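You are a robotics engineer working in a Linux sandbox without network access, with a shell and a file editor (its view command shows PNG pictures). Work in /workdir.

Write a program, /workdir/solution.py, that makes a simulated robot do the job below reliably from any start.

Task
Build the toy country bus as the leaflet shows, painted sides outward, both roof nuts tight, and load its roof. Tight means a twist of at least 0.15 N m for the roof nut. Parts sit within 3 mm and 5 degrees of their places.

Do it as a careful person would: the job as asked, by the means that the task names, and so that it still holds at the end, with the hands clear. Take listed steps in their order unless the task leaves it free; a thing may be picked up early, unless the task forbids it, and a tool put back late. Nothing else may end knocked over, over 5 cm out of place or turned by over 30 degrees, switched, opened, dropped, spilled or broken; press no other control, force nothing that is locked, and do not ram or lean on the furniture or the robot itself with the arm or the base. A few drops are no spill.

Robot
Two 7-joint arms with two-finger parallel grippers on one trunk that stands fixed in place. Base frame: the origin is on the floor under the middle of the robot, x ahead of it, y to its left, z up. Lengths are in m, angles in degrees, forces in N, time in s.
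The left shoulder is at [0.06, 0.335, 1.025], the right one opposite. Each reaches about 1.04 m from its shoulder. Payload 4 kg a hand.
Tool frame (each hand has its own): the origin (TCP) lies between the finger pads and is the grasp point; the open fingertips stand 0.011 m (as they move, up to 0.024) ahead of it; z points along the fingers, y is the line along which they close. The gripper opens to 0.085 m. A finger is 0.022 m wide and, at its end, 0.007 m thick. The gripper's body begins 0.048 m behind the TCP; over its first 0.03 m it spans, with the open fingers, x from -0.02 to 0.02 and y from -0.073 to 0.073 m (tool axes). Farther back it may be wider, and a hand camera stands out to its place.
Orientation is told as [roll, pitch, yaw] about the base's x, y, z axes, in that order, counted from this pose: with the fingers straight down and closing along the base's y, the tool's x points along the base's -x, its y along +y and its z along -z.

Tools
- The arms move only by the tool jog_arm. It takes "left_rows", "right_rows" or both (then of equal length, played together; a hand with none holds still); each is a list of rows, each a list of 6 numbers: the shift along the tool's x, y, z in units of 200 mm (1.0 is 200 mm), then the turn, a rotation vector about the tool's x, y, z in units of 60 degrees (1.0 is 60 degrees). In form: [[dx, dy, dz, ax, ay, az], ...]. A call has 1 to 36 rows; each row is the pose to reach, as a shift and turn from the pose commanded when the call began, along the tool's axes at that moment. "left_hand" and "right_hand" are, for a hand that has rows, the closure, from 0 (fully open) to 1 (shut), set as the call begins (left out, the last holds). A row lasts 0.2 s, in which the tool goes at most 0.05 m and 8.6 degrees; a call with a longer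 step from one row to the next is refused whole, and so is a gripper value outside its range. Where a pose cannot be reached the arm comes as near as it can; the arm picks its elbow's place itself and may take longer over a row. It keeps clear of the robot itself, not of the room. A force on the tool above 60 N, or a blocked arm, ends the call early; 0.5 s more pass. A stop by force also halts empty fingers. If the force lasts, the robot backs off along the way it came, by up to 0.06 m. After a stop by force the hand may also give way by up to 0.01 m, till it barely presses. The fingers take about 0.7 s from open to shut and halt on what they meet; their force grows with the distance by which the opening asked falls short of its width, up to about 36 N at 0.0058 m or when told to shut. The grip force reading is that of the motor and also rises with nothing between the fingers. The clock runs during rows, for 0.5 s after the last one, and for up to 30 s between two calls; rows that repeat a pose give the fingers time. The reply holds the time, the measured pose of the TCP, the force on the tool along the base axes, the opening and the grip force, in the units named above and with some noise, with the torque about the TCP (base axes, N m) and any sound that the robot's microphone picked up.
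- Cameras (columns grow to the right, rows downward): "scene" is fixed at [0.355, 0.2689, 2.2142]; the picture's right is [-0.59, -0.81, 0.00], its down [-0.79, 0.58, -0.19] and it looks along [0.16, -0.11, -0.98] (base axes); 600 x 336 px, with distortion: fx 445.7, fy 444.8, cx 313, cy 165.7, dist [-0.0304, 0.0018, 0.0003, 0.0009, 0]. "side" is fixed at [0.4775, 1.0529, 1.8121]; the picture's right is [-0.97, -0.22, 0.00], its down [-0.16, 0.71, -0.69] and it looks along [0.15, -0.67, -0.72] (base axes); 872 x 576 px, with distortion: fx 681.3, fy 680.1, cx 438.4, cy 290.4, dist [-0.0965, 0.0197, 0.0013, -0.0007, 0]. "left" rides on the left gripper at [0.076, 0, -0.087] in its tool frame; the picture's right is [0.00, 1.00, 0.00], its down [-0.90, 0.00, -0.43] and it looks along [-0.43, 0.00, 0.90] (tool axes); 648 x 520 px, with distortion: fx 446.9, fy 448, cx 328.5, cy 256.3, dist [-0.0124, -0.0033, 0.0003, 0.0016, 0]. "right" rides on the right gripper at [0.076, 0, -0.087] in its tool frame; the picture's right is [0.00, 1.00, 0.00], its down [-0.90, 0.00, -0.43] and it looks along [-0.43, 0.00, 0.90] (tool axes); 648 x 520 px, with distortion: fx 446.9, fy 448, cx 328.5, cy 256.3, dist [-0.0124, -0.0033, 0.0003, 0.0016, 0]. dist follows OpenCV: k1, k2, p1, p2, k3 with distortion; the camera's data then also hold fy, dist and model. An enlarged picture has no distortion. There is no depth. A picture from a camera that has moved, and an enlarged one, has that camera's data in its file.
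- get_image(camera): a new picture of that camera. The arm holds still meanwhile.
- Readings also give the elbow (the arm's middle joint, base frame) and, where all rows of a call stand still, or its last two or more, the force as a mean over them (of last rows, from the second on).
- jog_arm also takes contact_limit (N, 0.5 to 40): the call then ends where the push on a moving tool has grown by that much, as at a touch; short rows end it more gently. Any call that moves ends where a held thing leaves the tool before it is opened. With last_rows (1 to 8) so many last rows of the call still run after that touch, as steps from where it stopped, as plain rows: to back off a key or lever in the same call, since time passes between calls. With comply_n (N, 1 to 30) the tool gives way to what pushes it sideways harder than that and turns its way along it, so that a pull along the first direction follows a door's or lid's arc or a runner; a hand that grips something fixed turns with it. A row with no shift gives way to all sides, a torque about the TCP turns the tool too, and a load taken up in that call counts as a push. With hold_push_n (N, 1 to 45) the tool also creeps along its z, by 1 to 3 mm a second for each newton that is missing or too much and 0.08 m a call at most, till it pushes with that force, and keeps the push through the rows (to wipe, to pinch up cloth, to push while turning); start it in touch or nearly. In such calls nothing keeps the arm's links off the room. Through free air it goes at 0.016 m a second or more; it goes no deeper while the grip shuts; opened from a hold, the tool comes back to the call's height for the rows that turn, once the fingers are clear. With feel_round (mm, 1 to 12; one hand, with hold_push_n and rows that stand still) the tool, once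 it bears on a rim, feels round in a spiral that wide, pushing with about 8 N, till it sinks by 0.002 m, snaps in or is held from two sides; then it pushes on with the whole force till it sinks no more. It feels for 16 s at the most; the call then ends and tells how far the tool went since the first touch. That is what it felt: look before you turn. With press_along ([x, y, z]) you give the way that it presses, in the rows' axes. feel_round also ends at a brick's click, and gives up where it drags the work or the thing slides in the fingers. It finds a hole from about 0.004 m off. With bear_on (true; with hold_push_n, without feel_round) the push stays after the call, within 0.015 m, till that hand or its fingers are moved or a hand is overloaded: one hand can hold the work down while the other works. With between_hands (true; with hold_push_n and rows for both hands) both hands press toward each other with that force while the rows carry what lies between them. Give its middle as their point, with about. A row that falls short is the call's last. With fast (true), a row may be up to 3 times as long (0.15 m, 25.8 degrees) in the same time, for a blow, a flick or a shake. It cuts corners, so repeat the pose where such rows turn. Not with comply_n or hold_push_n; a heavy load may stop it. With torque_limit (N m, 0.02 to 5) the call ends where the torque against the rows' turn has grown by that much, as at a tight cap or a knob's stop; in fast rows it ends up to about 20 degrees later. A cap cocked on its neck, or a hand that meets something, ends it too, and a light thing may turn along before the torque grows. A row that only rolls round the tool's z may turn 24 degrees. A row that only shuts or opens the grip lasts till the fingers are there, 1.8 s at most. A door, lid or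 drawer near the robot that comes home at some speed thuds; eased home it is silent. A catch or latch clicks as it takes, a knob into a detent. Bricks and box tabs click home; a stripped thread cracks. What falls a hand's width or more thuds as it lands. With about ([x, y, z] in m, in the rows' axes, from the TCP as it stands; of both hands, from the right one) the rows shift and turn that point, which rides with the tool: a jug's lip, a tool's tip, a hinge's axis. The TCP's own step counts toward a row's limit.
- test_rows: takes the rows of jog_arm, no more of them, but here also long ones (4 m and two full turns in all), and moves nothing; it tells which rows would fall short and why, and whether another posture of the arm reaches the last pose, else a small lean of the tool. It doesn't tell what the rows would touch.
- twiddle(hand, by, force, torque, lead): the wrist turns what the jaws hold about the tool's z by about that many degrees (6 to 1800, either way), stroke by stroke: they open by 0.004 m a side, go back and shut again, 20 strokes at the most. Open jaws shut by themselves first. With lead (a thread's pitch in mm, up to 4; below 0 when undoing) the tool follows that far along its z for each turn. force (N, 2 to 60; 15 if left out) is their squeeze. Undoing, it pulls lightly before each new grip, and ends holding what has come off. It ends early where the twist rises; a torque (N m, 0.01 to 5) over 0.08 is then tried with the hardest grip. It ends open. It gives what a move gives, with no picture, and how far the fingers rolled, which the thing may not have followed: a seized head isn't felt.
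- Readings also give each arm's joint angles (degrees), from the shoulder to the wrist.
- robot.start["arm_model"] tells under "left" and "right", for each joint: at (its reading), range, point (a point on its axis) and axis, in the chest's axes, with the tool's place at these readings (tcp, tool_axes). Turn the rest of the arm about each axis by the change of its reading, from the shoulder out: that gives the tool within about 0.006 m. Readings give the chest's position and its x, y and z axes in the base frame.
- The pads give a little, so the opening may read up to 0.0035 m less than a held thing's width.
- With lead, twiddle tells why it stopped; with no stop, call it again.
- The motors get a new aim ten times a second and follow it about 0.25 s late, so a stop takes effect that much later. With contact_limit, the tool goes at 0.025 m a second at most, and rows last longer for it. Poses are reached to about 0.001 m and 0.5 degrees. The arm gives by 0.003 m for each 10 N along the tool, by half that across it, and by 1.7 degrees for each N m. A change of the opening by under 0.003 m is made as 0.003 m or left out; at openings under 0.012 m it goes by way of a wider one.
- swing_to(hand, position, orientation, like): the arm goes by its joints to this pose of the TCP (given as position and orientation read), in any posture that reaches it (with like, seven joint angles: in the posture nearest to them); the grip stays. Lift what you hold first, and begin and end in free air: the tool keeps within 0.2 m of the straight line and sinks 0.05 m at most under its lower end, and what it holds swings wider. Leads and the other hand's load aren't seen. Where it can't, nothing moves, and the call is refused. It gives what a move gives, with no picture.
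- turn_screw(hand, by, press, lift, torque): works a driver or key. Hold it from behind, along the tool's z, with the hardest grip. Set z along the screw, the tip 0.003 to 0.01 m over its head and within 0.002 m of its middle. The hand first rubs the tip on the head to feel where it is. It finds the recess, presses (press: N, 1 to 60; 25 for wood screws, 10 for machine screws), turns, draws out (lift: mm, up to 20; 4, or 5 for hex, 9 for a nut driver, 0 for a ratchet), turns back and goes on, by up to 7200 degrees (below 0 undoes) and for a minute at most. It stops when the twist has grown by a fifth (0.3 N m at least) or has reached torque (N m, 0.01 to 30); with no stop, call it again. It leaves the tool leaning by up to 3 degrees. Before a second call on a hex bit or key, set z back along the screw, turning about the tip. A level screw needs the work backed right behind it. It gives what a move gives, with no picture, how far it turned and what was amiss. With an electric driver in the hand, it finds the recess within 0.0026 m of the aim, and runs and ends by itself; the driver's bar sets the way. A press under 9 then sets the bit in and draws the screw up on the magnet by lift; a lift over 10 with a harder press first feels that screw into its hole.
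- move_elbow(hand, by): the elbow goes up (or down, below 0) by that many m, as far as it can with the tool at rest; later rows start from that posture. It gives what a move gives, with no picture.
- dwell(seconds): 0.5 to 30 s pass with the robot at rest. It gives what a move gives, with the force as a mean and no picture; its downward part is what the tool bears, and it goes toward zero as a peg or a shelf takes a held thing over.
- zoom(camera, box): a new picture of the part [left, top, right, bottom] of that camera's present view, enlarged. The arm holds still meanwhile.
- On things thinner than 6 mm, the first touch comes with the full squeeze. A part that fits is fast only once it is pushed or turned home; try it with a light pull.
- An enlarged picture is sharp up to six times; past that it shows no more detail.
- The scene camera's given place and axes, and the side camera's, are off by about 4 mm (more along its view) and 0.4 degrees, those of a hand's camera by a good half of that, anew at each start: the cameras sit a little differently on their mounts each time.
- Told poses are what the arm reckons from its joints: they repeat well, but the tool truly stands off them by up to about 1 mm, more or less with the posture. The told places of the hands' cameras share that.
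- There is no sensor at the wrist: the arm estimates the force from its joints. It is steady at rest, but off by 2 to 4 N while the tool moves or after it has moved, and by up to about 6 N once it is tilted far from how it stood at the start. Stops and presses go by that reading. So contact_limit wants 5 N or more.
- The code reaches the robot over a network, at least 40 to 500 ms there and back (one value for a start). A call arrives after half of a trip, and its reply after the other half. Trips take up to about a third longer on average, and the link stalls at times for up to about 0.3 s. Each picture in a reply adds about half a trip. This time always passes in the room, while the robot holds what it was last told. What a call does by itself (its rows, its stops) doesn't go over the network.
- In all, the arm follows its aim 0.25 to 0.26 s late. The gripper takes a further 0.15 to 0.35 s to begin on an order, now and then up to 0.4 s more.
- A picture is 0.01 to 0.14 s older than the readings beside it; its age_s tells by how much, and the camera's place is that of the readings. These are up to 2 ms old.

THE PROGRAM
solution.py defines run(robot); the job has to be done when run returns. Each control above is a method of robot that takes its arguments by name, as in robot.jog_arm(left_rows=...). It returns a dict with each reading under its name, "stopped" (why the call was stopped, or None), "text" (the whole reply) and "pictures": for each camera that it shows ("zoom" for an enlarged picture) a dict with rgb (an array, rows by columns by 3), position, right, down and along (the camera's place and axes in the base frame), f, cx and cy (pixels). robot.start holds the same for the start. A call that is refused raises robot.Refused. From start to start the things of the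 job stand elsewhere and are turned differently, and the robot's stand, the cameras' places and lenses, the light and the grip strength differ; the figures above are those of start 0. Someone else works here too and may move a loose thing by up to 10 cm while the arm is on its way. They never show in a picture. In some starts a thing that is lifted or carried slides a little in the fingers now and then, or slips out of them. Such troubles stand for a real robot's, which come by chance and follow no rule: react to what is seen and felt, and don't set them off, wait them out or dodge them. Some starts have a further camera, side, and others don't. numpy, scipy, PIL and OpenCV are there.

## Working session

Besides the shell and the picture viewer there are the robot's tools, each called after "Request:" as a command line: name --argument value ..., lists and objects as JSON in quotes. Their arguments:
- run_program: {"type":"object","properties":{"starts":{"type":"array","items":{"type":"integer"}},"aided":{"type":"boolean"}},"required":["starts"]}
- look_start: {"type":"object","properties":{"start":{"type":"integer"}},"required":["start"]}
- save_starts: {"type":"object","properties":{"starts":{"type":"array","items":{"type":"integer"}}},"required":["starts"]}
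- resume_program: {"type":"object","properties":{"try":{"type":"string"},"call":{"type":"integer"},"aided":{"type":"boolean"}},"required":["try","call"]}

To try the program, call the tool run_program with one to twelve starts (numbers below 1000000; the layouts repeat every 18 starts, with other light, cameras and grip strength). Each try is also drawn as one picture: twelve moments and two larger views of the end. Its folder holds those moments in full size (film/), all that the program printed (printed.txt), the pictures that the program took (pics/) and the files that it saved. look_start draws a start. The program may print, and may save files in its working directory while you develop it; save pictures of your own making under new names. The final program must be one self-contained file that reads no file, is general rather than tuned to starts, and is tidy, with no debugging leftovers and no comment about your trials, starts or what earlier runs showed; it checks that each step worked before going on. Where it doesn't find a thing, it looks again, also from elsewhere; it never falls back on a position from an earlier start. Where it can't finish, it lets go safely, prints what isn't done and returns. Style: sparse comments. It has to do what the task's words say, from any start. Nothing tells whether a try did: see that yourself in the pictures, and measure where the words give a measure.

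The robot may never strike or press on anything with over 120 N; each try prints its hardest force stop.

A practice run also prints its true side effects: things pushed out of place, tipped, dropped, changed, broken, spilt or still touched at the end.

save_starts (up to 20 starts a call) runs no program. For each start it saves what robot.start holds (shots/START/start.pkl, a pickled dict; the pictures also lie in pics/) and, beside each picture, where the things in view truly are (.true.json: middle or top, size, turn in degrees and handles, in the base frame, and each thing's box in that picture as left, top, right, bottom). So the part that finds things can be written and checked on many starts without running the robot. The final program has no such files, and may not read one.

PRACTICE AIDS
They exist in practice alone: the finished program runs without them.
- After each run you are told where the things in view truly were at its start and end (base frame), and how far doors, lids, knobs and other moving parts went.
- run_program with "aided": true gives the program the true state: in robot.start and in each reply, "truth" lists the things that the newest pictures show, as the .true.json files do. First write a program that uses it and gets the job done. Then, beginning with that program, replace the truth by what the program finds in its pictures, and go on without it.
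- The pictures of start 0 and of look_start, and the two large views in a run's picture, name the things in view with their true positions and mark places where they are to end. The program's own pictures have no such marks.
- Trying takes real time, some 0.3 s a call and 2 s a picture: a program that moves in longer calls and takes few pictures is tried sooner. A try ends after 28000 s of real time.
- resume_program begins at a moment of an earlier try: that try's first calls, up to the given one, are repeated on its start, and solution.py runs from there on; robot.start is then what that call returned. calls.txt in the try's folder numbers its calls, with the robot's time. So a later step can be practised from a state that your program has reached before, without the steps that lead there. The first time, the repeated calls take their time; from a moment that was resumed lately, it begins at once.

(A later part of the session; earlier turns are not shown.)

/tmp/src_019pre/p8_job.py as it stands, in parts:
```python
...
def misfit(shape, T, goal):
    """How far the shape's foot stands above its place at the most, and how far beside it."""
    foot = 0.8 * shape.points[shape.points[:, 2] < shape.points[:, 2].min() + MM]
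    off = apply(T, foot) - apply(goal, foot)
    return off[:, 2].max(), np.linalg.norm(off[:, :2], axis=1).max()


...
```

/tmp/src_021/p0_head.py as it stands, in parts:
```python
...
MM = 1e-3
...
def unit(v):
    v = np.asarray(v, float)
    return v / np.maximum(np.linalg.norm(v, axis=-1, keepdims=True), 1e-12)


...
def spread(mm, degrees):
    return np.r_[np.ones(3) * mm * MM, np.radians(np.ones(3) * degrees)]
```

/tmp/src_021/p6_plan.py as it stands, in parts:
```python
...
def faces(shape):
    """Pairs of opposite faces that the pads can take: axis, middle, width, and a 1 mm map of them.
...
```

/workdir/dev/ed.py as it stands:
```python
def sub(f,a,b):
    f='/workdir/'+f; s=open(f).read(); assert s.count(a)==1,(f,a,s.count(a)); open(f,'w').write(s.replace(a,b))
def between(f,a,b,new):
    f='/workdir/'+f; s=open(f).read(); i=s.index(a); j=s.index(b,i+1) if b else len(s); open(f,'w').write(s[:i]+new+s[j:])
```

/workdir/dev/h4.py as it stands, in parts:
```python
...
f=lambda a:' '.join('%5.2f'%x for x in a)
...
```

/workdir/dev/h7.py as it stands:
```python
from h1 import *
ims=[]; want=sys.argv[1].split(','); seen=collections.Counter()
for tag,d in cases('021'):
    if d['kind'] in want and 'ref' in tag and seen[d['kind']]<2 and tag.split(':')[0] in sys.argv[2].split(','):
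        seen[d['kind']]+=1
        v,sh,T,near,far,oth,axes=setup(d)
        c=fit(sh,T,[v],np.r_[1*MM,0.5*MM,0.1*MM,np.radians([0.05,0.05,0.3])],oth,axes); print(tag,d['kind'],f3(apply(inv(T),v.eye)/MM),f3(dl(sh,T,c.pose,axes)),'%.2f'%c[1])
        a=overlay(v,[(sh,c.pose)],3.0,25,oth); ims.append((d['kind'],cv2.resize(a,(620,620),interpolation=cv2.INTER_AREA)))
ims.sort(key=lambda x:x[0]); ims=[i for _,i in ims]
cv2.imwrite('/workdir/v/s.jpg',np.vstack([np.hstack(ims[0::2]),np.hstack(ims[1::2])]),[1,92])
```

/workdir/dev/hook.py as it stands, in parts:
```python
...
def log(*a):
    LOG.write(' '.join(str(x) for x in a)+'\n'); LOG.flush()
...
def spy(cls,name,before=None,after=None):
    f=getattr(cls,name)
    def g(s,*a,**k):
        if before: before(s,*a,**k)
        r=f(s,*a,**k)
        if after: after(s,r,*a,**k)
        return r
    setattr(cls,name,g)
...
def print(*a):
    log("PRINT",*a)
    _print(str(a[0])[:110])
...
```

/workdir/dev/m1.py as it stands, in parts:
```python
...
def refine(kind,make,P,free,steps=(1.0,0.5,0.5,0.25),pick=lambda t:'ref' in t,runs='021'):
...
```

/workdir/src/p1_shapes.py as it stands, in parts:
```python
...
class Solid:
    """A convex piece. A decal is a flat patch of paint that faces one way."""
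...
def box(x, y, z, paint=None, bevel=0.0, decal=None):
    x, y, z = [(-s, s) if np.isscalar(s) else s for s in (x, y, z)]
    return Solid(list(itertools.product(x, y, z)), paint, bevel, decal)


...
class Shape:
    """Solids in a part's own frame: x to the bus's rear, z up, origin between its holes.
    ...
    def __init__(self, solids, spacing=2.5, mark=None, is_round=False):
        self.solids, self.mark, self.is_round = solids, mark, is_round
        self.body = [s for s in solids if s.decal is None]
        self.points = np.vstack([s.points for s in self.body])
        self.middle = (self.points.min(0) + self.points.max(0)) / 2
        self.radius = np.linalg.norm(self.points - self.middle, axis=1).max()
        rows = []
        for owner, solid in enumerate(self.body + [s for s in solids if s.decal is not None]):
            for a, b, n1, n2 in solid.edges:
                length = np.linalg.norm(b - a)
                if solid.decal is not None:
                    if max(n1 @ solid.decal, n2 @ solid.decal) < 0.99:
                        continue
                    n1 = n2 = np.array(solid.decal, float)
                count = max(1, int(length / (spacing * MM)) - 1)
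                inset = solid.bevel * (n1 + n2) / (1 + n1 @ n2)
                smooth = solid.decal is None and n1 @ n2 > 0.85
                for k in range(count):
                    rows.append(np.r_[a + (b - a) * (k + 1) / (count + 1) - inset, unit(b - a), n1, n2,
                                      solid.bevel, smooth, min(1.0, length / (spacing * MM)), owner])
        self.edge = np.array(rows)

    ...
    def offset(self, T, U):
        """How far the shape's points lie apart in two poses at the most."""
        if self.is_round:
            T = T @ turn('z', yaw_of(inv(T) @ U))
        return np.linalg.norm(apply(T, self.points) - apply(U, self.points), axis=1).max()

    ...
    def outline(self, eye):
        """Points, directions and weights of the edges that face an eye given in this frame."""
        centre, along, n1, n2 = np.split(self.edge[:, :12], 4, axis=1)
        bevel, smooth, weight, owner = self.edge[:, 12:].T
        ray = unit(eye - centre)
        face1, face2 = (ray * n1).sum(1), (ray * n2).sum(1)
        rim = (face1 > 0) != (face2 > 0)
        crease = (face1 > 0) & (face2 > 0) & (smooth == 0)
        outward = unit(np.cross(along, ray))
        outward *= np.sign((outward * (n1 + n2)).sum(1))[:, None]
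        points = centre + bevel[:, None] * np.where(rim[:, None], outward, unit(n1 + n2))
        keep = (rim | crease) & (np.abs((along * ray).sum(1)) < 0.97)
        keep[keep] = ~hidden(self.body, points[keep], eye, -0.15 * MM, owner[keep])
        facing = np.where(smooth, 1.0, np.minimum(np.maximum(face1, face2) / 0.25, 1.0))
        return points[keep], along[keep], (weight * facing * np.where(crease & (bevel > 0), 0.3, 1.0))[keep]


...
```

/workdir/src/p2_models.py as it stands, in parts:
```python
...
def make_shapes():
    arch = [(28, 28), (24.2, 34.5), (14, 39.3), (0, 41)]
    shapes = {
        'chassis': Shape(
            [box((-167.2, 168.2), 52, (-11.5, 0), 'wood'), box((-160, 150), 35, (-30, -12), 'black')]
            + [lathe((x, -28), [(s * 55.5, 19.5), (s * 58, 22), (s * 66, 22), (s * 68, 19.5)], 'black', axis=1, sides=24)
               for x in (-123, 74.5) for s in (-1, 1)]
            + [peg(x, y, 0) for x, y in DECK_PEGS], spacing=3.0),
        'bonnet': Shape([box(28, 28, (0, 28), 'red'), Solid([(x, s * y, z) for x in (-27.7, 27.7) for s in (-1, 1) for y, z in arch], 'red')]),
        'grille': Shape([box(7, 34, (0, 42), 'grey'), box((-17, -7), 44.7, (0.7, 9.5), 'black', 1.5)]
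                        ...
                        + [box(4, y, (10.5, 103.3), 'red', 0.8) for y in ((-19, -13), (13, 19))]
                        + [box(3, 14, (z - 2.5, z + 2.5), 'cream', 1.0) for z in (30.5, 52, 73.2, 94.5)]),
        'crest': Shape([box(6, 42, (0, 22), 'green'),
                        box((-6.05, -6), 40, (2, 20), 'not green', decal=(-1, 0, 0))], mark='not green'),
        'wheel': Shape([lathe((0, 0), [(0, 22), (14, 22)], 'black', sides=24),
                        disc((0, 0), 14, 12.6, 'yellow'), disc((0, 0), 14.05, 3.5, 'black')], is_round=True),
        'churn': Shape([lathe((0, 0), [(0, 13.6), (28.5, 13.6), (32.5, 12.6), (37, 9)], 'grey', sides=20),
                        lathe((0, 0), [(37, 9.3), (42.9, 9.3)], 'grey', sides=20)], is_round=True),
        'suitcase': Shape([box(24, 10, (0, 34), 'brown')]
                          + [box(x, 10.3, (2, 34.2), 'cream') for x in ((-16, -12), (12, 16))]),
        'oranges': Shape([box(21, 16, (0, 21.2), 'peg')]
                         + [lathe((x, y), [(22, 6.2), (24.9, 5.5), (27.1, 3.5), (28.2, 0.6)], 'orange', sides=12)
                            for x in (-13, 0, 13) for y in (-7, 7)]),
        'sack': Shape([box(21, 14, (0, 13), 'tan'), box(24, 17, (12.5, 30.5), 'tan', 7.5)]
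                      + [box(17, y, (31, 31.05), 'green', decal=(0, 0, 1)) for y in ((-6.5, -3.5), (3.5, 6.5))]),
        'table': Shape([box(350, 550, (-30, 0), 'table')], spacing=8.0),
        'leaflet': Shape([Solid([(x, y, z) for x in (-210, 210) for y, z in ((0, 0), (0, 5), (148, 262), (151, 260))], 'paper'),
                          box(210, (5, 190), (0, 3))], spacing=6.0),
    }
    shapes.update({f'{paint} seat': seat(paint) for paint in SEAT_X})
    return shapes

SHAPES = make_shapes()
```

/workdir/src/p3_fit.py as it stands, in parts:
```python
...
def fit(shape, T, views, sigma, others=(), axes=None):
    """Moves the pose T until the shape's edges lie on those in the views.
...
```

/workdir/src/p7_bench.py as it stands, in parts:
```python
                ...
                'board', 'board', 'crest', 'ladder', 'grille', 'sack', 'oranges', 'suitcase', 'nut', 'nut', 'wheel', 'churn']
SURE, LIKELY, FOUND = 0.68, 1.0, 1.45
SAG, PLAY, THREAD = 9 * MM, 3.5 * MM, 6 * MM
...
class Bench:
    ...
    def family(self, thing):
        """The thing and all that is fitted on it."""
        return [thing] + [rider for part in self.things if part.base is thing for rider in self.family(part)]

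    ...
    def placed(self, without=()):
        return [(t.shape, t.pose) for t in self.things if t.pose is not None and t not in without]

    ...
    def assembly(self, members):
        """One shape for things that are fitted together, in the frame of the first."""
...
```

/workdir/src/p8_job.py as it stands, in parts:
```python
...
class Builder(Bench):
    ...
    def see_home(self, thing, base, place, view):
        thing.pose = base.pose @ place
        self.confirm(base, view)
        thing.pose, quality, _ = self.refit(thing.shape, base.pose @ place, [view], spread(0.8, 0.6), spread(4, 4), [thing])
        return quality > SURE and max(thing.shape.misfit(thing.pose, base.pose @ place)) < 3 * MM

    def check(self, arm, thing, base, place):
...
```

```bash
cd /workdir; cut -c1-170 runs/023_start136/log.txt | head -150
```

```text
   #237 fit chassis q0.90 (0.3 -0.1 -0.2)(0.0 -0.0 0.1) e393
   #237 fit teal seat q0.65 (0.1 -2.2 -0.4)(-0.4 0.0 0.2) e110
above False
   #240 fit chassis q0.90 (-0.1 -0.1 0.5)(-0.0 0.0 0.1) e828
   #240 fit teal seat q0.69 (0.2 -2.1 -0.1)(-0.2 0.0 0.1) e109
     misfit see_home (-0.0 2.3)
side True
== #240 t367 cpu2 review chassis
   #251 fit chassis q0.89 (-0.5 -0.1 0.0)(-0.0 -0.0 0.0) e5686
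 #251 REFIND roof
  search roof 1.59(754.1 419.7)-91 1.41(754.4 429.7)89 1.40(752.6 351.0)-91
  free m2.15 (753.8 413.3 751.3) (-0.00 0.00 1.00) -91
  free m2.48 (752.2 412.9 751.3) (-0.00 0.00 1.00) -91
   #261 fit chassis q0.89 (-0.5 0.2 -0.6)(0.0 0.0 0.2) e518
  refound (752.2 412.9 751.3) (-0.00 0.00 1.00) -91
 #261 REFIND teal seat
  search teal seat 0.46(739.9 -6.4)79 0.45(735.9 -7.4)-131 0.42(740.5 -12.0)11
  free m1.90 (732.6 -8.0 808.5) (0.88 -0.01 -0.47) 85
  free m2.15 (733.0 -4.3 818.9) (-0.44 -0.00 0.90) -94
   #276 fit chassis q0.88 (0.3 -0.2 1.2)(-0.0 -0.0 -0.3) e2751
  refound (733.0 -4.3 818.9) (-0.44 -0.00 0.90) -94
     misfit sits (10.9 1.3)
== #276 t495 cpu62 teal seat
     misfit sits (10.9 1.3)
     misfit sits (10.9 1.3)
     misfit sits (10.9 1.3)
     misfit sits (10.9 1.3)
 #276 t495 take teal seat m-1.1 left w74 o85 at (-1.7 0.0 33.9) yaw 86>146 lean (-25.0 1.6) ease 7 87 from (733.6 6.6) to (591.5 -51.9) up (-0.44 -0.00 0.90)>(0.00 0.00 1
   #280 fit teal seat q0.94 (0.2 0.3 -0.5)(0.1 0.0 0.2) e164
   #285 gripped 74.1 (-0.2 0.0 0.2)(0.0 -0.1 0.0)
   #289 fit teal seat held q0.96 (-0.0 -0.0 -0.2)(0.2 0.3 -0.1) e134
   #291 jog_arm | stopped in row 5 (left hand): TOUCH [[1.0, 2.1, 1.5]]
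   #294 fit teal seat q0.96 (0.5 -0.4 -0.4)(0.0 -0.0 0.0) e166
 #294 t543 take teal seat m1.6 left w74 o85 at (12.5 0.0 38.5) yaw 146>86 lean (-13.8 -20.8) ease 185 8 from (592.4 -53.1) to (733.5 6.8)
   #297 fit teal seat q0.93 (-0.3 1.0 -0.2)(-0.0 -0.0 -0.0) e140
   #301 gripped 74.1 (-0.1 0.0 0.1)(0.0 0.1 0.0)
   #305 fit teal seat held q0.95 (-0.1 0.1 -0.5)(-0.2 0.0 -0.0) e181
   #305 fit chassis q0.93 (0.2 0.2 -0.7)(-0.1 0.0 -0.1) e282
     misfit line_up (18.6 8.3)
   #308 fit teal seat held q0.94 (-0.0 0.0 -0.4)(-0.3 0.0 -0.1) e183
   #308 fit chassis q0.93 (0.0 0.4 0.1)(0.0 0.0 -0.1) e284
     misfit line_up (11.1 0.2)
   #310 fit teal seat held q0.96 (-0.0 -0.1 -0.1)(-0.2 0.0 -0.1) e183
   #310 fit chassis q0.92 (0.1 -0.2 -0.1)(0.0 0.0 -0.0) e250
     misfit lower_home (0.8 0.3)
   #313 fit chassis q0.92 (-0.0 -0.1 -0.1)(-0.0 0.0 0.1) e386
   #313 fit teal seat q0.98 (0.3 -0.0 -0.1)(-0.3 -0.1 0.1) e153
     misfit see_home (-0.0 0.4)
   #316 fit chassis q0.92 (0.1 -0.8 0.3)(-0.0 0.0 0.1) e834
   #316 fit teal seat q0.88 (0.5 -0.3 0.1)(-0.2 -0.0 -0.2) e146
     misfit see_home (0.2 0.7)
== #316 t573 cpu81 board
 #316 t573 take sack m3.9 right w34 o46 at (0.0 0.0 38.5) yaw 117>86 lean (-0.0 0.0) ease 47 103 from (705.3 -132.4) to (615.6 -267.9)
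   #319 fit sack q0.91 (-0.4 0.4 0.3)(0.0 -0.0 0.4) e140
   #323 gripped 33.9 (-0.0 0.0 -0.7)(0.0 -0.2 0.0)
   #327 fit sack held q0.88 (0.1 0.2 0.1)(0.0 0.0 -0.0) e134
   #329 jog_arm | stopped in row 5 (right hand): TOUCH [[0.0, 1.1, 1.9]]
   #332 fit sack q0.89 (1.5 0.0 -0.3)(0.0 0.0 -0.0) e140
 #332 t603 take orange seat m3.8 left w8 o20 at (9.0 -2.5 56.5) yaw 176>180 lean (-0.6 -10.0) ease 41 87 from (739.1 90.2) to (616.4 -26.4)
   #336 fit chassis q0.88 (-0.4 0.1 0.5)(0.0 -0.0 0.1) e900
   #340 gripped 8.1 (0.8 0.0 -0.3)(0.0 -0.1 0.0)
   #344 fit chassis q0.88 (0.7 1.0 0.4)(0.0 -0.0 -0.1) e959
 #344 t628 take board m2.0 left w12 o24 at (-7.5 0.0 35.5) yaw 266>90 lean (5.0 -0.3) ease 131 9 from (640.3 475.2) to (666.0 -42.5)
   #348 fit board q1.00 (-0.3 -1.3 -0.2)(0.0 -0.0 0.0) e152
   #352 gripped 12.0 (0.1 0.0 -0.1)(0.0 0.1 0.0)
   #357 fit board held q0.98 (-0.1 -0.0 -0.2)(-0.0 -0.0 0.1) e107
   #357 fit chassis q0.93 (0.6 0.1 -0.2)(0.0 -0.0 -0.1) e564
     misfit line_up (89.8 3.1)
   #360 fit board held q0.98 (-0.0 0.0 -0.3)(0.0 -0.0 0.0) e107
   #360 fit chassis q0.88 (-0.2 0.4 -0.2)(0.0 0.0 0.0) e394
     misfit line_up (14.3 1.1)
   #370 fit chassis q0.88 (-0.1 0.1 -0.3)(-0.0 0.0 0.2) e544
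   #370 fit board q1.00 (0.1 -0.0 -0.0)(0.0 0.0 -0.0) e152
     misfit see_home (-0.0 0.1)
   #373 fit chassis q0.89 (0.1 -0.8 0.4)(0.0 -0.0 -0.1) e723
   #373 fit board q0.99 (0.1 0.1 -0.1)(-0.0 0.2 0.1) e94
     misfit see_home (-0.1 0.2)
== #373 t673 cpu90 board
 #373 t673 take board m2.8 left w12 o24 at (5.0 0.0 35.5) yaw 266>270 lean (-0.0 0.0) ease 181 25 from (579.3 487.3) to (576.4 -42.8)
   #378 fit board q1.00 (-0.2 -0.3 0.1)(-0.0 -0.0 -0.0) e139
   #382 gripped 12.0 (-0.0 0.0 -0.0)(0.0 0.1 0.0)
   #386 fit board held q0.99 (0.1 0.0 -0.3)(0.0 0.0 -0.0) e113
   #386 fit chassis q0.93 (-0.2 -0.2 0.1)(-0.0 0.0 0.0) e411
     misfit line_up (90.2 0.3)
   #389 fit board held q0.98 (0.0 -0.0 -0.5)(0.0 0.0 -0.0) e115
   #389 fit chassis q0.86 (-0.9 -0.5 0.6)(-0.0 -0.0 0.1) e252
     misfit line_up (10.9 0.5)
   #398 fit board held q0.99 (-0.1 -0.0 0.2)(0.1 -0.0 -0.0) e116
   #398 fit chassis q0.86 (0.7 0.2 -0.2)(0.0 0.0 -0.1) e255
     misfit line_up (11.2 1.1)
   #408 fit board held q0.99 (-0.1 0.0 -0.1)(0.1 -0.0 0.1) e118
   #408 fit chassis q0.86 (0.0 -0.2 0.1)(0.0 0.0 -0.0) e270
     misfit line_up (11.3 1.4)
   #418 fit chassis q0.87 (0.0 0.3 -0.4)(0.0 0.0 0.1) e443
   #418 fit board q1.00 (0.1 0.1 -0.3)(0.1 0.0 -0.0) e141
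     misfit see_home (-0.1 0.2)
   #421 fit chassis q0.91 (0.0 -0.2 0.2)(-0.0 -0.0 0.1) e1128
   #421 fit board q0.95 (-0.0 0.4 -0.2)(0.1 -0.3 0.1) e289
     misfit see_home (-0.0 0.4)
== #421 t746 cpu94 review board
   #434 fit chassis q0.91 (0.6 0.7 -0.5)(-0.0 0.0 -0.0) e6243
== #434 t776 cpu98 roof
   #437 fit chassis q0.92 (-0.7 -0.1 0.0)(-0.0 0.0 -0.0) e909
 #437 t789 take roof m3.7 left w6 o18 at (-0.3 -52.6 36.5) yaw 269>270 lean (0.0 0.0) ease 78 26 from (752.2 412.6) to (621.7 -36.0)
   #440 fit roof q0.94 (-0.8 -0.5 0.7)(0.0 -0.0 -0.0) e347
   #444 gripped 6.9 (-0.4 0.0 -0.6)(0.0 0.1 0.0)
   #448 fit roof held q0.92 (-0.3 -0.1 -0.4)(0.0 0.6 0.0) e239
     misfit line_up (26.6 0.9)
   #451 fit roof held q0.94 (-0.3 -0.1 -0.5)(0.0 0.6 0.0) e239
     misfit line_up (19.4 1.0)
   #454 fit roof held q0.93 (-0.3 -0.1 -0.5)(0.0 0.6 0.0) e239
     misfit lower_home (1.4 0.3)
   #457 fit chassis q0.83 (0.1 -0.4 0.0)(-0.0 0.0 0.0) e20
   #457 fit roof q0.93 (0.8 0.2 0.7)(0.1 -0.2 -0.1) e348
     misfit see_home (1.1 0.9)
   #460 fit chassis q0.94 (0.3 0.0 -0.0)(-0.0 -0.0 -0.0) e818
   #460 fit roof q0.96 (0.9 0.1 0.4)(-0.0 -0.0 -0.1) e619
     misfit see_home (0.5 1.1)
PRINT END SystemExit()
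PRINT Not done. Still to be fitted: nut, nut, ladder, crest, wheel, churn, suitcase, oranges, sack.
```

```bash
cd /workdir/dev; export OMP_NUM_THREADS=1 OPENBLAS_NUM_THREADS=1; python3 h7.py sack,nut,bonnet 133,139
```

```text
133:36_ref bonnet (-3.0 60.2 128.8) (0.3 0.0 0.0) 0.85
133:287_ref sack (-0.9 77.4 122.2) (-0.5 -0.0 -0.0) 0.85
133:393_ref nut (-77.7 -0.9 115.0) (-0.1 0.0 -0.0) 0.89
133:422_ref nut (49.5 0.9 134.8) (0.2 0.0 -0.0) 0.96
133:599_ref sack (-0.9 58.3 138.9) (0.0 -0.0 -0.0) 0.79
139:32_ref bonnet (1.9 58.4 129.1) (0.4 0.0 0.0) 0.83
```

View /workdir/v/s.jpg

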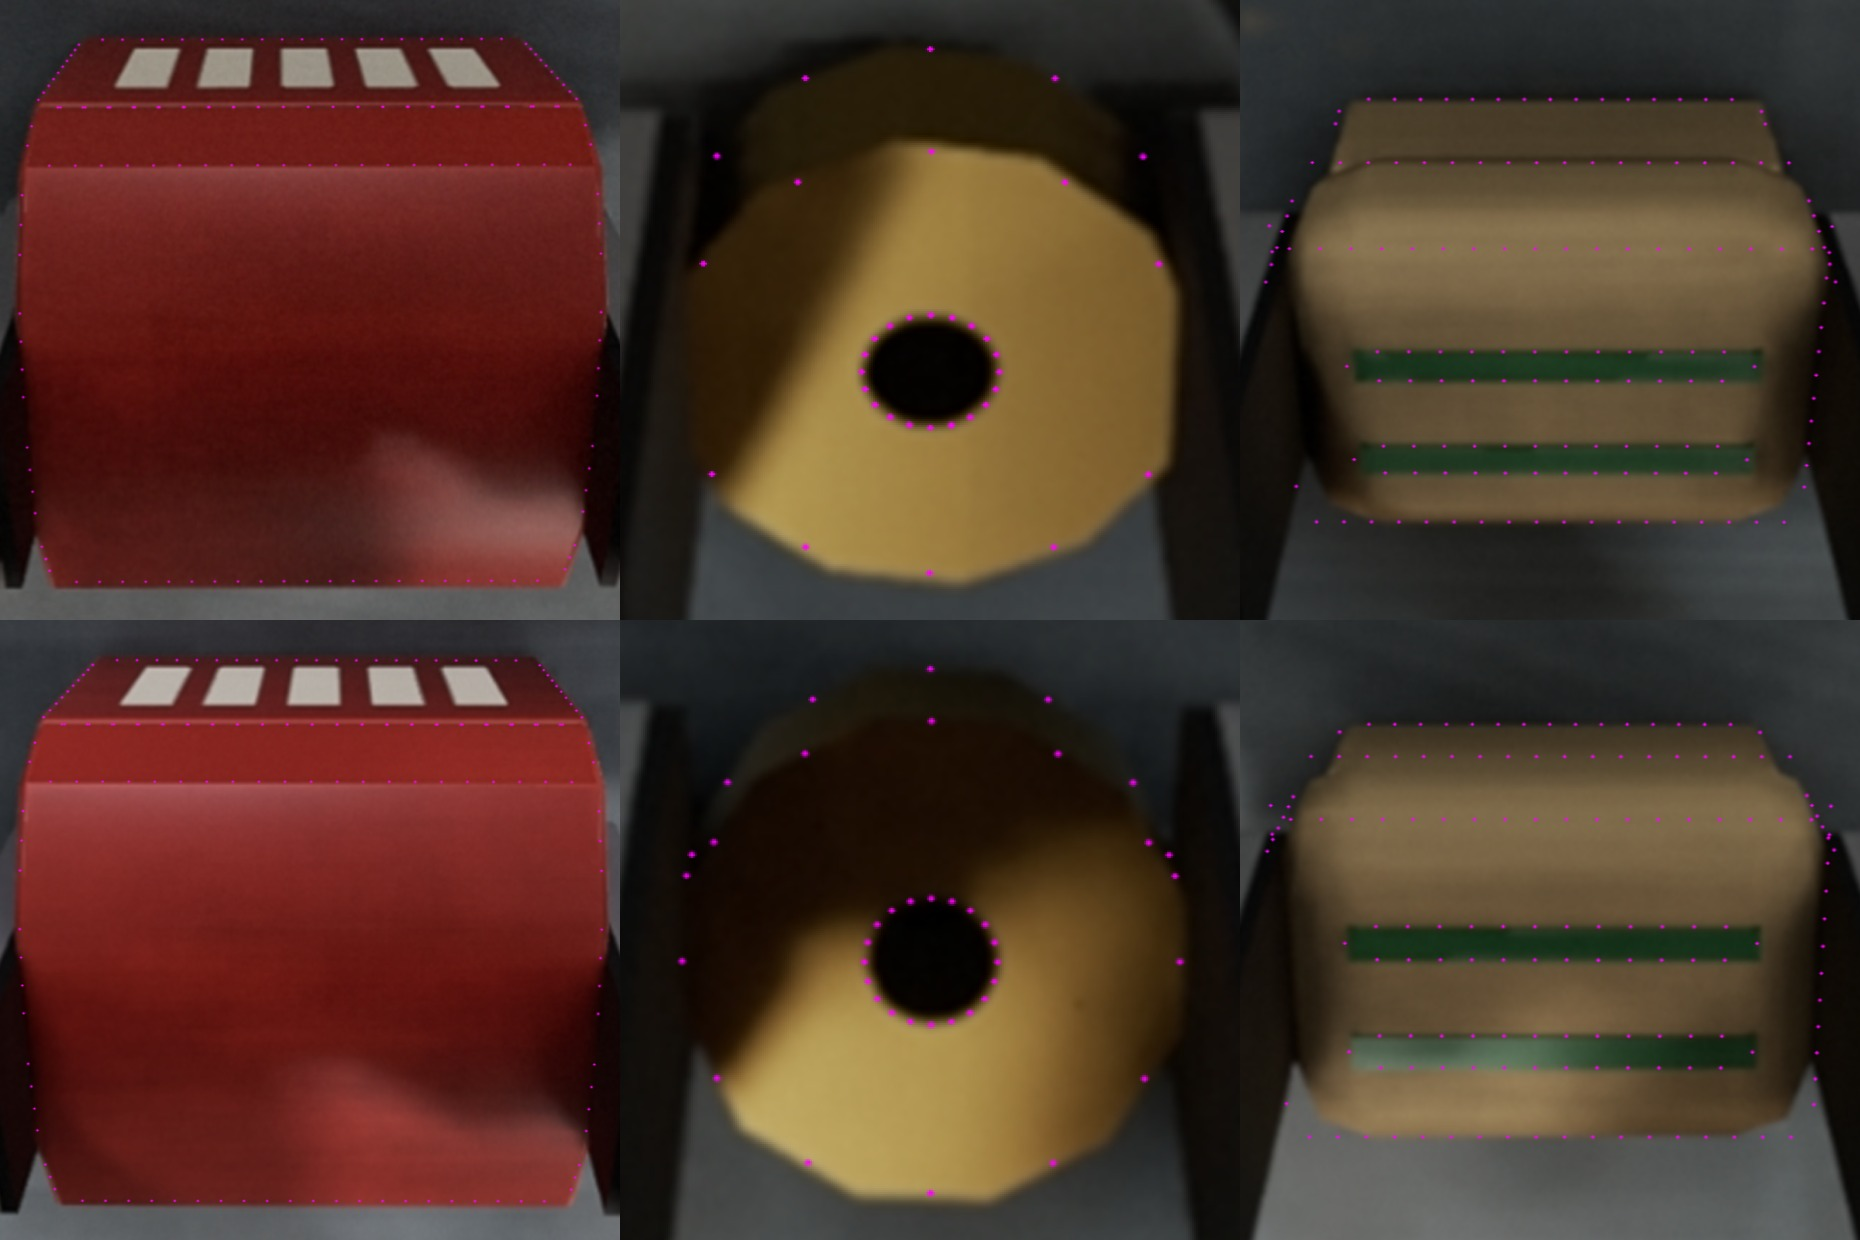

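```bash
cd /workdir/dev; export OMP_NUM_THREADS=1 OPENBLAS_NUM_THREADS=1; python3 - <<'E'
from ed import *
sub('src/p1_shapes.py',"""                length = np.linalg.norm(b - a)
""","""                a, b = np.array([a, b]) + np.outer((1, -1), unit(b - a)) * 0.7 * solid.bevel
                length = np.linalg.norm(b - a)
""")
sub('src/p1_shapes.py',"np.where(crease & (bevel > 0), 0.3, 1.0)","np.exp(-(crease * bevel) / MM)")
E
cat > m4.py <<'E'
from m1 import *
def bonnet(p):
    arch = [(p['y0'], p['h']), (p['y1'], p['z1']), (p['y2'], p['z2']), (0, p['top'])]
    return Shape([box(28, 28, (0, p['h']), 'red'), Solid([(x, s * y, z) for x in (-p['x'], p['x']) for s in (-1, 1) for y, z in arch], 'red')])
def sack(p): return Shape([box(p['bx'], p['by'], (0, 13), 'tan'), box(p['x'], p['y'], (p['z0'], p['z1']), 'tan', p['b'])]
                      + [box(p['sx'], y, (p['sz'], p['sz']+.05), 'green', decal=(0, 0, 1)) for y in ((-6.5, -3.5), (3.5, 6.5))])
def suit(p): return Shape([box(p['x'], p['y'], (0, p['h']), 'brown')]
                          + [box(x, p['y']+p['t'], (p['z0'], p['h']+p['t']), 'cream') for x in ((-p['b'], -p['a']), (p['a'], p['b']))])
def crest(p): return Shape([box(p['x'], p['y'], (0, p['h']), 'green'), box((-p['x']-.05, -p['x']), 40, (2, 20), 'not green', decal=(-1, 0, 0))])
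P=dict(y0=28,h=28,y1=24.2,z1=34.5,y2=14,z2=39.3,top=41,x=27.7); refine('bonnet',bonnet,P,list(P),(0.5,0.25))
P=dict(bx=21,by=14,x=24,y=17,z0=12.5,z1=30.5,b=7.5,sx=17,sz=31); refine('sack',sack,P,list(P),(0.5,0.25))
P=dict(x=24,y=10,h=34,t=0.3,z0=2,a=12,b=16); refine('suitcase',suit,P,list(P),(0.25,0.25))
P=dict(x=6,y=42,h=22); refine('crest',crest,P,list(P),(0.2,0.1))
E
python3 m4.py
```

```text
0.5 0.867 {'y0': 28, 'h': 28, 'y1': 24.2, 'z1': 35.0, 'y2': 14, 'z2': 39.3, 'top': 40.0, 'x': 27.7}
0.25 0.886 {'y0': 28, 'h': 28, 'y1': 24.2, 'z1': 35.25, 'y2': 14, 'z2': 39.3, 'top': 40.0, 'x': 27.7}
['(0.2 0.1 0.0)0.95', '(-0.0 0.0 -0.0)0.95', '(-0.2 -0.1 0.0)0.79', '(0.2 0.2 0.0)0.98', '(1.6 0.1 -0.0)0.98', '(0.2 0.2 0.0)0.95']
0.5 0.892 {'bx': 21, 'by': 14, 'x': 24.5, 'y': 17, 'z0': 11.5, 'z1': 30.5, 'b': 8.0, 'sx': 17, 'sz': 31}
0.25 0.911 {'bx': 20.75, 'by': 14, 'x': 24.5, 'y': 17, 'z0': 11.0, 'z1': 30.5, 'b': 8.0, 'sx': 17, 'sz': 31}
['(-0.4 0.0 -0.0)0.95', '(0.1 0.0 -0.0)0.98', '(-0.0 0.0 -0.0)0.96', '(-0.3 -0.0 -0.0)0.94', '(-0.5 0.0 -0.0)0.94', '(0.3 -0.0 -0.0)0.91', '(-0.5 -0.0 -0.0)0.96', '(0.1 0.0 -0.0)0.96', '(-1.3 -0.2 0.0)0.95', '(0.5 -0.0 -0.0)0.97', '(0.4 0.0 -0.0)0.91', '(0.1 0.0 -0.0)0.95']
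0.25 0.862 {'x': 23.5, 'y': 9.75, 'h': 34, 't': 0.3, 'z0': 2, 'a': 11.75, 'b': 16}
0.25 0.91 {'x': 23.5, 'y': 9.75, 'h': 34, 't': 0.55, 'z0': 2, 'a': 11.75, 'b': 16}
['(-0.5 -0.0 -0.0)0.97', '(-0.2 -0.1 0.0)0.98', '(-0.8 -0.0 0.0)0.97', '(-0.4 0.1 -0.0)0.96', '(-0.7 -0.0 -0.0)0.97', '(-0.6 -0.1 -0.0)0.98', '(0.1 0.1 -0.0)0.95']
0.2 0.849 {'x': 6, 'y': 41.8, 'h': 21.8}
0.1 0.861 {'x': 5.9, 'y': 41.8, 'h': 21.8}
['(-0.1 -0.1 0.0)0.94', '(0.0 0.0 -0.0)0.94', '(-0.3 -0.0 -0.0)0.89', '(0.1 0.0 -0.0)0.94', '(0.0 -0.0 -0.0)0.94', '(0.7 0.0 -0.0)0.94']
```

```bash
cd /workdir/dev; export OMP_NUM_THREADS=1 OPENBLAS_NUM_THREADS=1; python3 - <<'E'
from ed import *
sub('src/p2_models.py',"arch = [(28, 28), (24.2, 34.5), (14, 39.3), (0, 41)]","arch = [(28, 28), (24.2, 35.2), (14, 39.3), (0, 40.5)]")
sub('src/p2_models.py',"box(24, 17, (12.5, 30.5), 'tan', 7.5)","box(24.3, 17, (11.3, 30.5), 'tan', 8.0)")
sub('src/p2_models.py',"""Shape([box(24, 10, (0, 34), 'brown')]
                          + [box(x, 10.3, (2, 34.2), 'cream')""","""Shape([box(23.6, 9.8, (0, 34), 'brown')]
                          + [box(x, 10.3, (2, 34.4), 'cream')""")
sub('src/p7_bench.py',"SURE, LIKELY, FOUND = 0.68, 1.0, 1.45","SURE, PLAIN, LIKELY, FOUND = 0.68, 0.78, 1.0, 1.45")
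sub('src/p8_job.py',"""        return quality > SURE and max(thing.shape.misfit(thing.pose, base.pose @ place)) < 3 * MM
""","""        return (quality > (SURE if thing.kind == 'nut' else PLAIN)
                and max(thing.shape.misfit(thing.pose, base.pose @ place)) < 3 * MM)
""")
s=open('hook.py').read()
s+='''def _hm(s,r,t,views):
    mem=s.family(t); sh=s.assembly(mem); T,q,e=fit(sh,t.pose,views,spread(1,1),s.placed(mem)); log(f'  has_moved {t.kind} {"fitted" if t.base else "loose"} q{q:.2f} e{e:.0f} off{sh.offset(T,t.pose)/MM:.1f} {r}')
spy(Bench,'has_moved',after=_hm)
'''
open('hook.py','w').write(s)
E
python3 h1.py 021 v; python3 h4.py | grep held; python3 - <<'E'
from lib import *
for k in ('sack','suitcase','bonnet'): print(k,[np.round(r[2,:3],2).tolist() for r in SHAPES[k].rests],[(f[0],round(float(f[2])*1000,1)) for f in faces(SHAPES[k])])
E
cat dryall.sh; cat t5.py | head -30
```

```text
126:95 tailboard q0.83>0.96 WIN (-0.0 -5.4 1.1)
126:98 tailboard q0.80>0.95 WIN (-0.3 -5.9 1.8)
130:322 board q0.82>0.97 WIN (-1.7 -1.1 -7.1)
130:326 board q0.80>0.93 WIN (-1.3 -2.7 -15.5)
130:338 board q0.75>0.91 WIN (4.9 10.9 -5.5)
130:342 board q0.70>0.82  (-0.3 7.6 -3.8)
130:350 board q0.70>0.82 WIN (1.4 8.6 -5.3)
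130:368 board q0.75>0.93 WIN (-0.2 9.5 -2.7)
136:221 teal seat q0.83>0.91 WIN (0.4 -0.4 3.2)
136:226 teal seat q0.82>0.91 WIN (1.6 -7.1 1.7)
632
board      held n 41 q0.96 | near  0.00 -0.22 -0.00 sd  0.12  0.37  0.12 | wide -0.00 -0.60  0.13
bonnet     held n 18 q0.96 | near  0.03  0.37  0.16 sd  0.61  0.87  0.15 | wide  0.00  0.36  0.22
churn      held n 19 q0.86 | near -0.32  0.26  0.09 sd  0.48  0.36  0.15 | wide -0.48  0.52  0.24
crest      held n 27 q0.90 | near  0.30 -0.19  0.02 sd  0.29  0.47  0.14 | wide  1.17 -3.47  1.23
grille     held n 20 q0.91 | near -0.05 -0.81  0.22 sd  0.34  0.73  0.23 | wide  0.52 -1.21  0.89
ladder     held n 90 q0.93 | near  0.04  0.14  0.21 sd  0.61  1.25  0.35 | wide  0.08 -0.01  0.42
nut        held n 31 q0.96 | near  0.01  0.35 -0.11 sd  0.34  0.26  0.07 | wide -0.12  0.68 -0.61
oranges    held n 21 q0.95 | near  0.05 -0.12 -0.05 sd  0.40  0.46  0.18 | wide  0.02 -0.11 -0.15
roof       held n 18 q0.91 | near -0.04 -0.10  0.07 sd  0.31  0.46  0.15 | wide -0.04 -0.14  0.10
sack       held n 26 q0.94 | near  0.19 -0.01 -0.31 sd  0.37  0.30  0.23 | wide  0.21  0.06 -0.63
seat       held n 87 q0.94 | near  0.19 -0.31 -0.02 sd  0.56  0.43  0.32 | wide  0.40 -1.63  0.58
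suitcase   held n 20 q0.96 | near -0.24 -0.28 -0.04 sd  0.29  0.28  0.10 | wide -0.28 -0.25 -0.04
tailboard  held n 15 q0.92 | near  0.05 -0.51  0.00 sd  0.31  0.44  0.10 | wide  0.26 -1.93  0.78
wheel      held n 18 q0.93 | near -0.26 -0.02  0.02 sd  0.52  0.25  0.07 | wide -0.28 -0.15  0.11
windscreen held n 21 q0.91 | near  0.04  0.16  0.00 sd  0.54  0.34  0.12 | wide -0.12  0.25  0.00
sack [[0.0, 0.0, 1.0], [0.96, 0.0, 0.28], [-0.96, 0.0, 0.28], [0.0, 1.0, 0.0], [0.0, -1.0, 0.0], [1.0, 0.0, 0.0], [-1.0, 0.0, 0.0], [0.0, 0.0, -1.0]] [(0, 48.6), (0, 42.0), (1, 34.0), (1, 28.0), (2, 19.2)]
suitcase [[0.0, 0.0, 1.0], [1.0, 0.0, 0.0], [0.0, 1.0, 0.0], [0.0, -1.0, 0.0], [-1.0, 0.0, 0.0], [0.0, 0.0, -1.0]] [(0, 47.2), (0, 32.0), (1, 20.6), (1, 19.6), (2, 34.0)]
bonnet [[0.0, 0.0, 1.0], [1.0, 0.0, 0.0], [0.0, -1.0, 0.0], [0.0, 1.0, 0.0], [-1.0, 0.0, 0.0], [0.0, 0.88, -0.47], [0.0, -0.88, -0.47], [0.0, -0.09, -1.0], [0.0, 0.09, -1.0]] [(0, 56.0), (0, 55.4), (1, 56.0)]
export OMP_NUM_THREADS=1 OPENBLAS_NUM_THREADS=1; cd /workdir/dev
(python3 dry.py $1 0 1 2 3 4 5 6 7 8 > /tmp/a.txt 2>&1 & python3 dry.py $1 9 10 11 12 13 14 15 16 17 > /tmp/b.txt 2>&1; wait); cat /tmp/a.txt /tmp/b.txt | cut -c1-150 | uniq > /tmp/all.txt
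from lib import *
ORDER=['chassis','roof','leaflet','tailboard','windscreen','bonnet','green seat','orange seat','purple seat','teal seat','board','board','crest','ladder','grille','sack','oranges','suitcase','nut','nut','wheel','churn']
def run(i,show=False):
    views,arms,scene=survey_views(i); tr=truth_of(i); t0=time.time()
    table,q,_=fit(SHAPES['table'],TABLE0,views,np.r_[10*MM,10*MM,0.3*MM,np.radians([0.03,0.03,1])])
    sights=[Colours(v,table) for v in views]; known=[]; out=[f'table {(table[:3,3]*1e3).round(1)} {yaw_of(table):.1f} q{q:.2f}']; sc=Colours(scene,table)
    for n in ORDER:
        sh=SHAPES[n]
        yaws=[0] if n in('wheel','nut','churn') else range(-125,-54,5) if n=='leaflet' else range(0,360,10)
        f=search(sights+[sc]*(n=='leaflet'),sh,table,known,yaws)
        if not f: print(i,n,'NONE'); continue
        f=[(m,0,T) for m,T in f]; m,q,T=f[0]
        ms=mark_score(sights,sh,T) if sh.mark else 0
        if ms<0: T=T@turn('z',180)
        e=min([(np.linalg.norm((T-U)[:2,3])*1e3,wrap(yaw_of(T)-yaw_of(U))) for k,U in tr if k==n] or [(0,0)])
        far=[g[0] for g in f[1:] if np.linalg.norm((apply(g[2],sh.middle)-apply(T,sh.middle)))>0.015]; flip=[g[0] for g in f[1:] if np.linalg.norm((apply(g[2],sh.middle)-apply(T,sh.middle)))<=0.015 and gap(g[2],T)[1]>90]
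        mk=' mk%.2f'%abs(ms) if sh.mark else ''
        sym=n in('bonnet','ladder','sack','oranges','suitcase'); bad=e[0]>3.5 or min(abs(e[1]),180-abs(e[1]) if sym else 999)>3
        fl='' if sym or not flip else f' flip{max(flip):.2f}'
        second=n in('nut','board') and sum(k[0] is sh for k in known)==0
        if bad or (mk and abs(ms)<0.6) or n in('leaflet','wheel') or m<1.6 or (m-max(far,default=0)<0.3 and not second) or (fl and m-max(flip)<0.1) or VERB: out.append(f"{'!!' if bad else ''}{n} m{m:.2f}"+(f" e{e[0]:.0f}/{e[1]:.0f}" if bad else '')+f" far{max(far,default=0):.2f}{fl}{mk}")
        known.append((sh,T))
        for s in sights+[sc]: s.open&=~silhouette(s.view,sh,T,1)
    print(i,round(time.time()-t0,1),' | '.join(out),flush=True)
    if show: sheet(['']*9,'/workdir/v/a.png',3,560,ims=[overlay(v,known,others=known) for v in views+[scene]])

    return views,known,sights
VERB=False
if __name__=='__main__':
    for i in sys.argv[1:]: run(int(i),True)
```

```bash
cd /workdir; ls; ls dev src; wc -l src/*.py; cat dev/build.sh
```

```text
__pycache__
dev
pics
runs
shots
solution.py
src
start0
v
dev:
base.py
build.sh
bundle.py
calib.py
dry.py
dry2.py
dryall.sh
e1.py
e10.py
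e11.py
e12.py
e13.py
e2.py
e3.py
e4.py
e5.py
e6.py
e7.py
e8.py
e9.py
ed.py
found1.pkl
found10.pkl
found13.pkl
found17.pkl
found2.pkl
found3.pkl
found6.pkl
found7.pkl
grect.py
h1.py
h2.py
h3.py
h4.py
h5.py
h6.py
h7.py
held.py
hook.py
lg.sh
lib.py
m1.py
m2.py
m3.py
m4.py
mosaic.py
near.py
ortho.py
ps.py
rect.py
sh.py
sheet.py
st.py
t1.py
t10.py
t11.py
t12.py
t2.py
t3.py
t4.py
t5.py
t6.py
t7.py
t8.py
t9.py
top.py

src:
p0_head.py
p1_shapes.py
p2_models.py
p3_fit.py
p4_arm.py
p5_find.py
p6_plan.py
p7_bench.py
p8_job.py
   74 src/p0_head.py
  194 src/p1_shapes.py
   83 src/p2_models.py
  124 src/p3_fit.py
  186 src/p4_arm.py
  319 src/p5_find.py
  184 src/p6_plan.py
  287 src/p7_bench.py
  439 src/p8_job.py
 1890 total
#!/bin/bash
# usage: build.sh [extra files]  -> solution.py
cd /workdir; cat src/p[0-9]*.py "$@" > solution.py; python3 -m py_compile solution.py && wc -l solution.py
```

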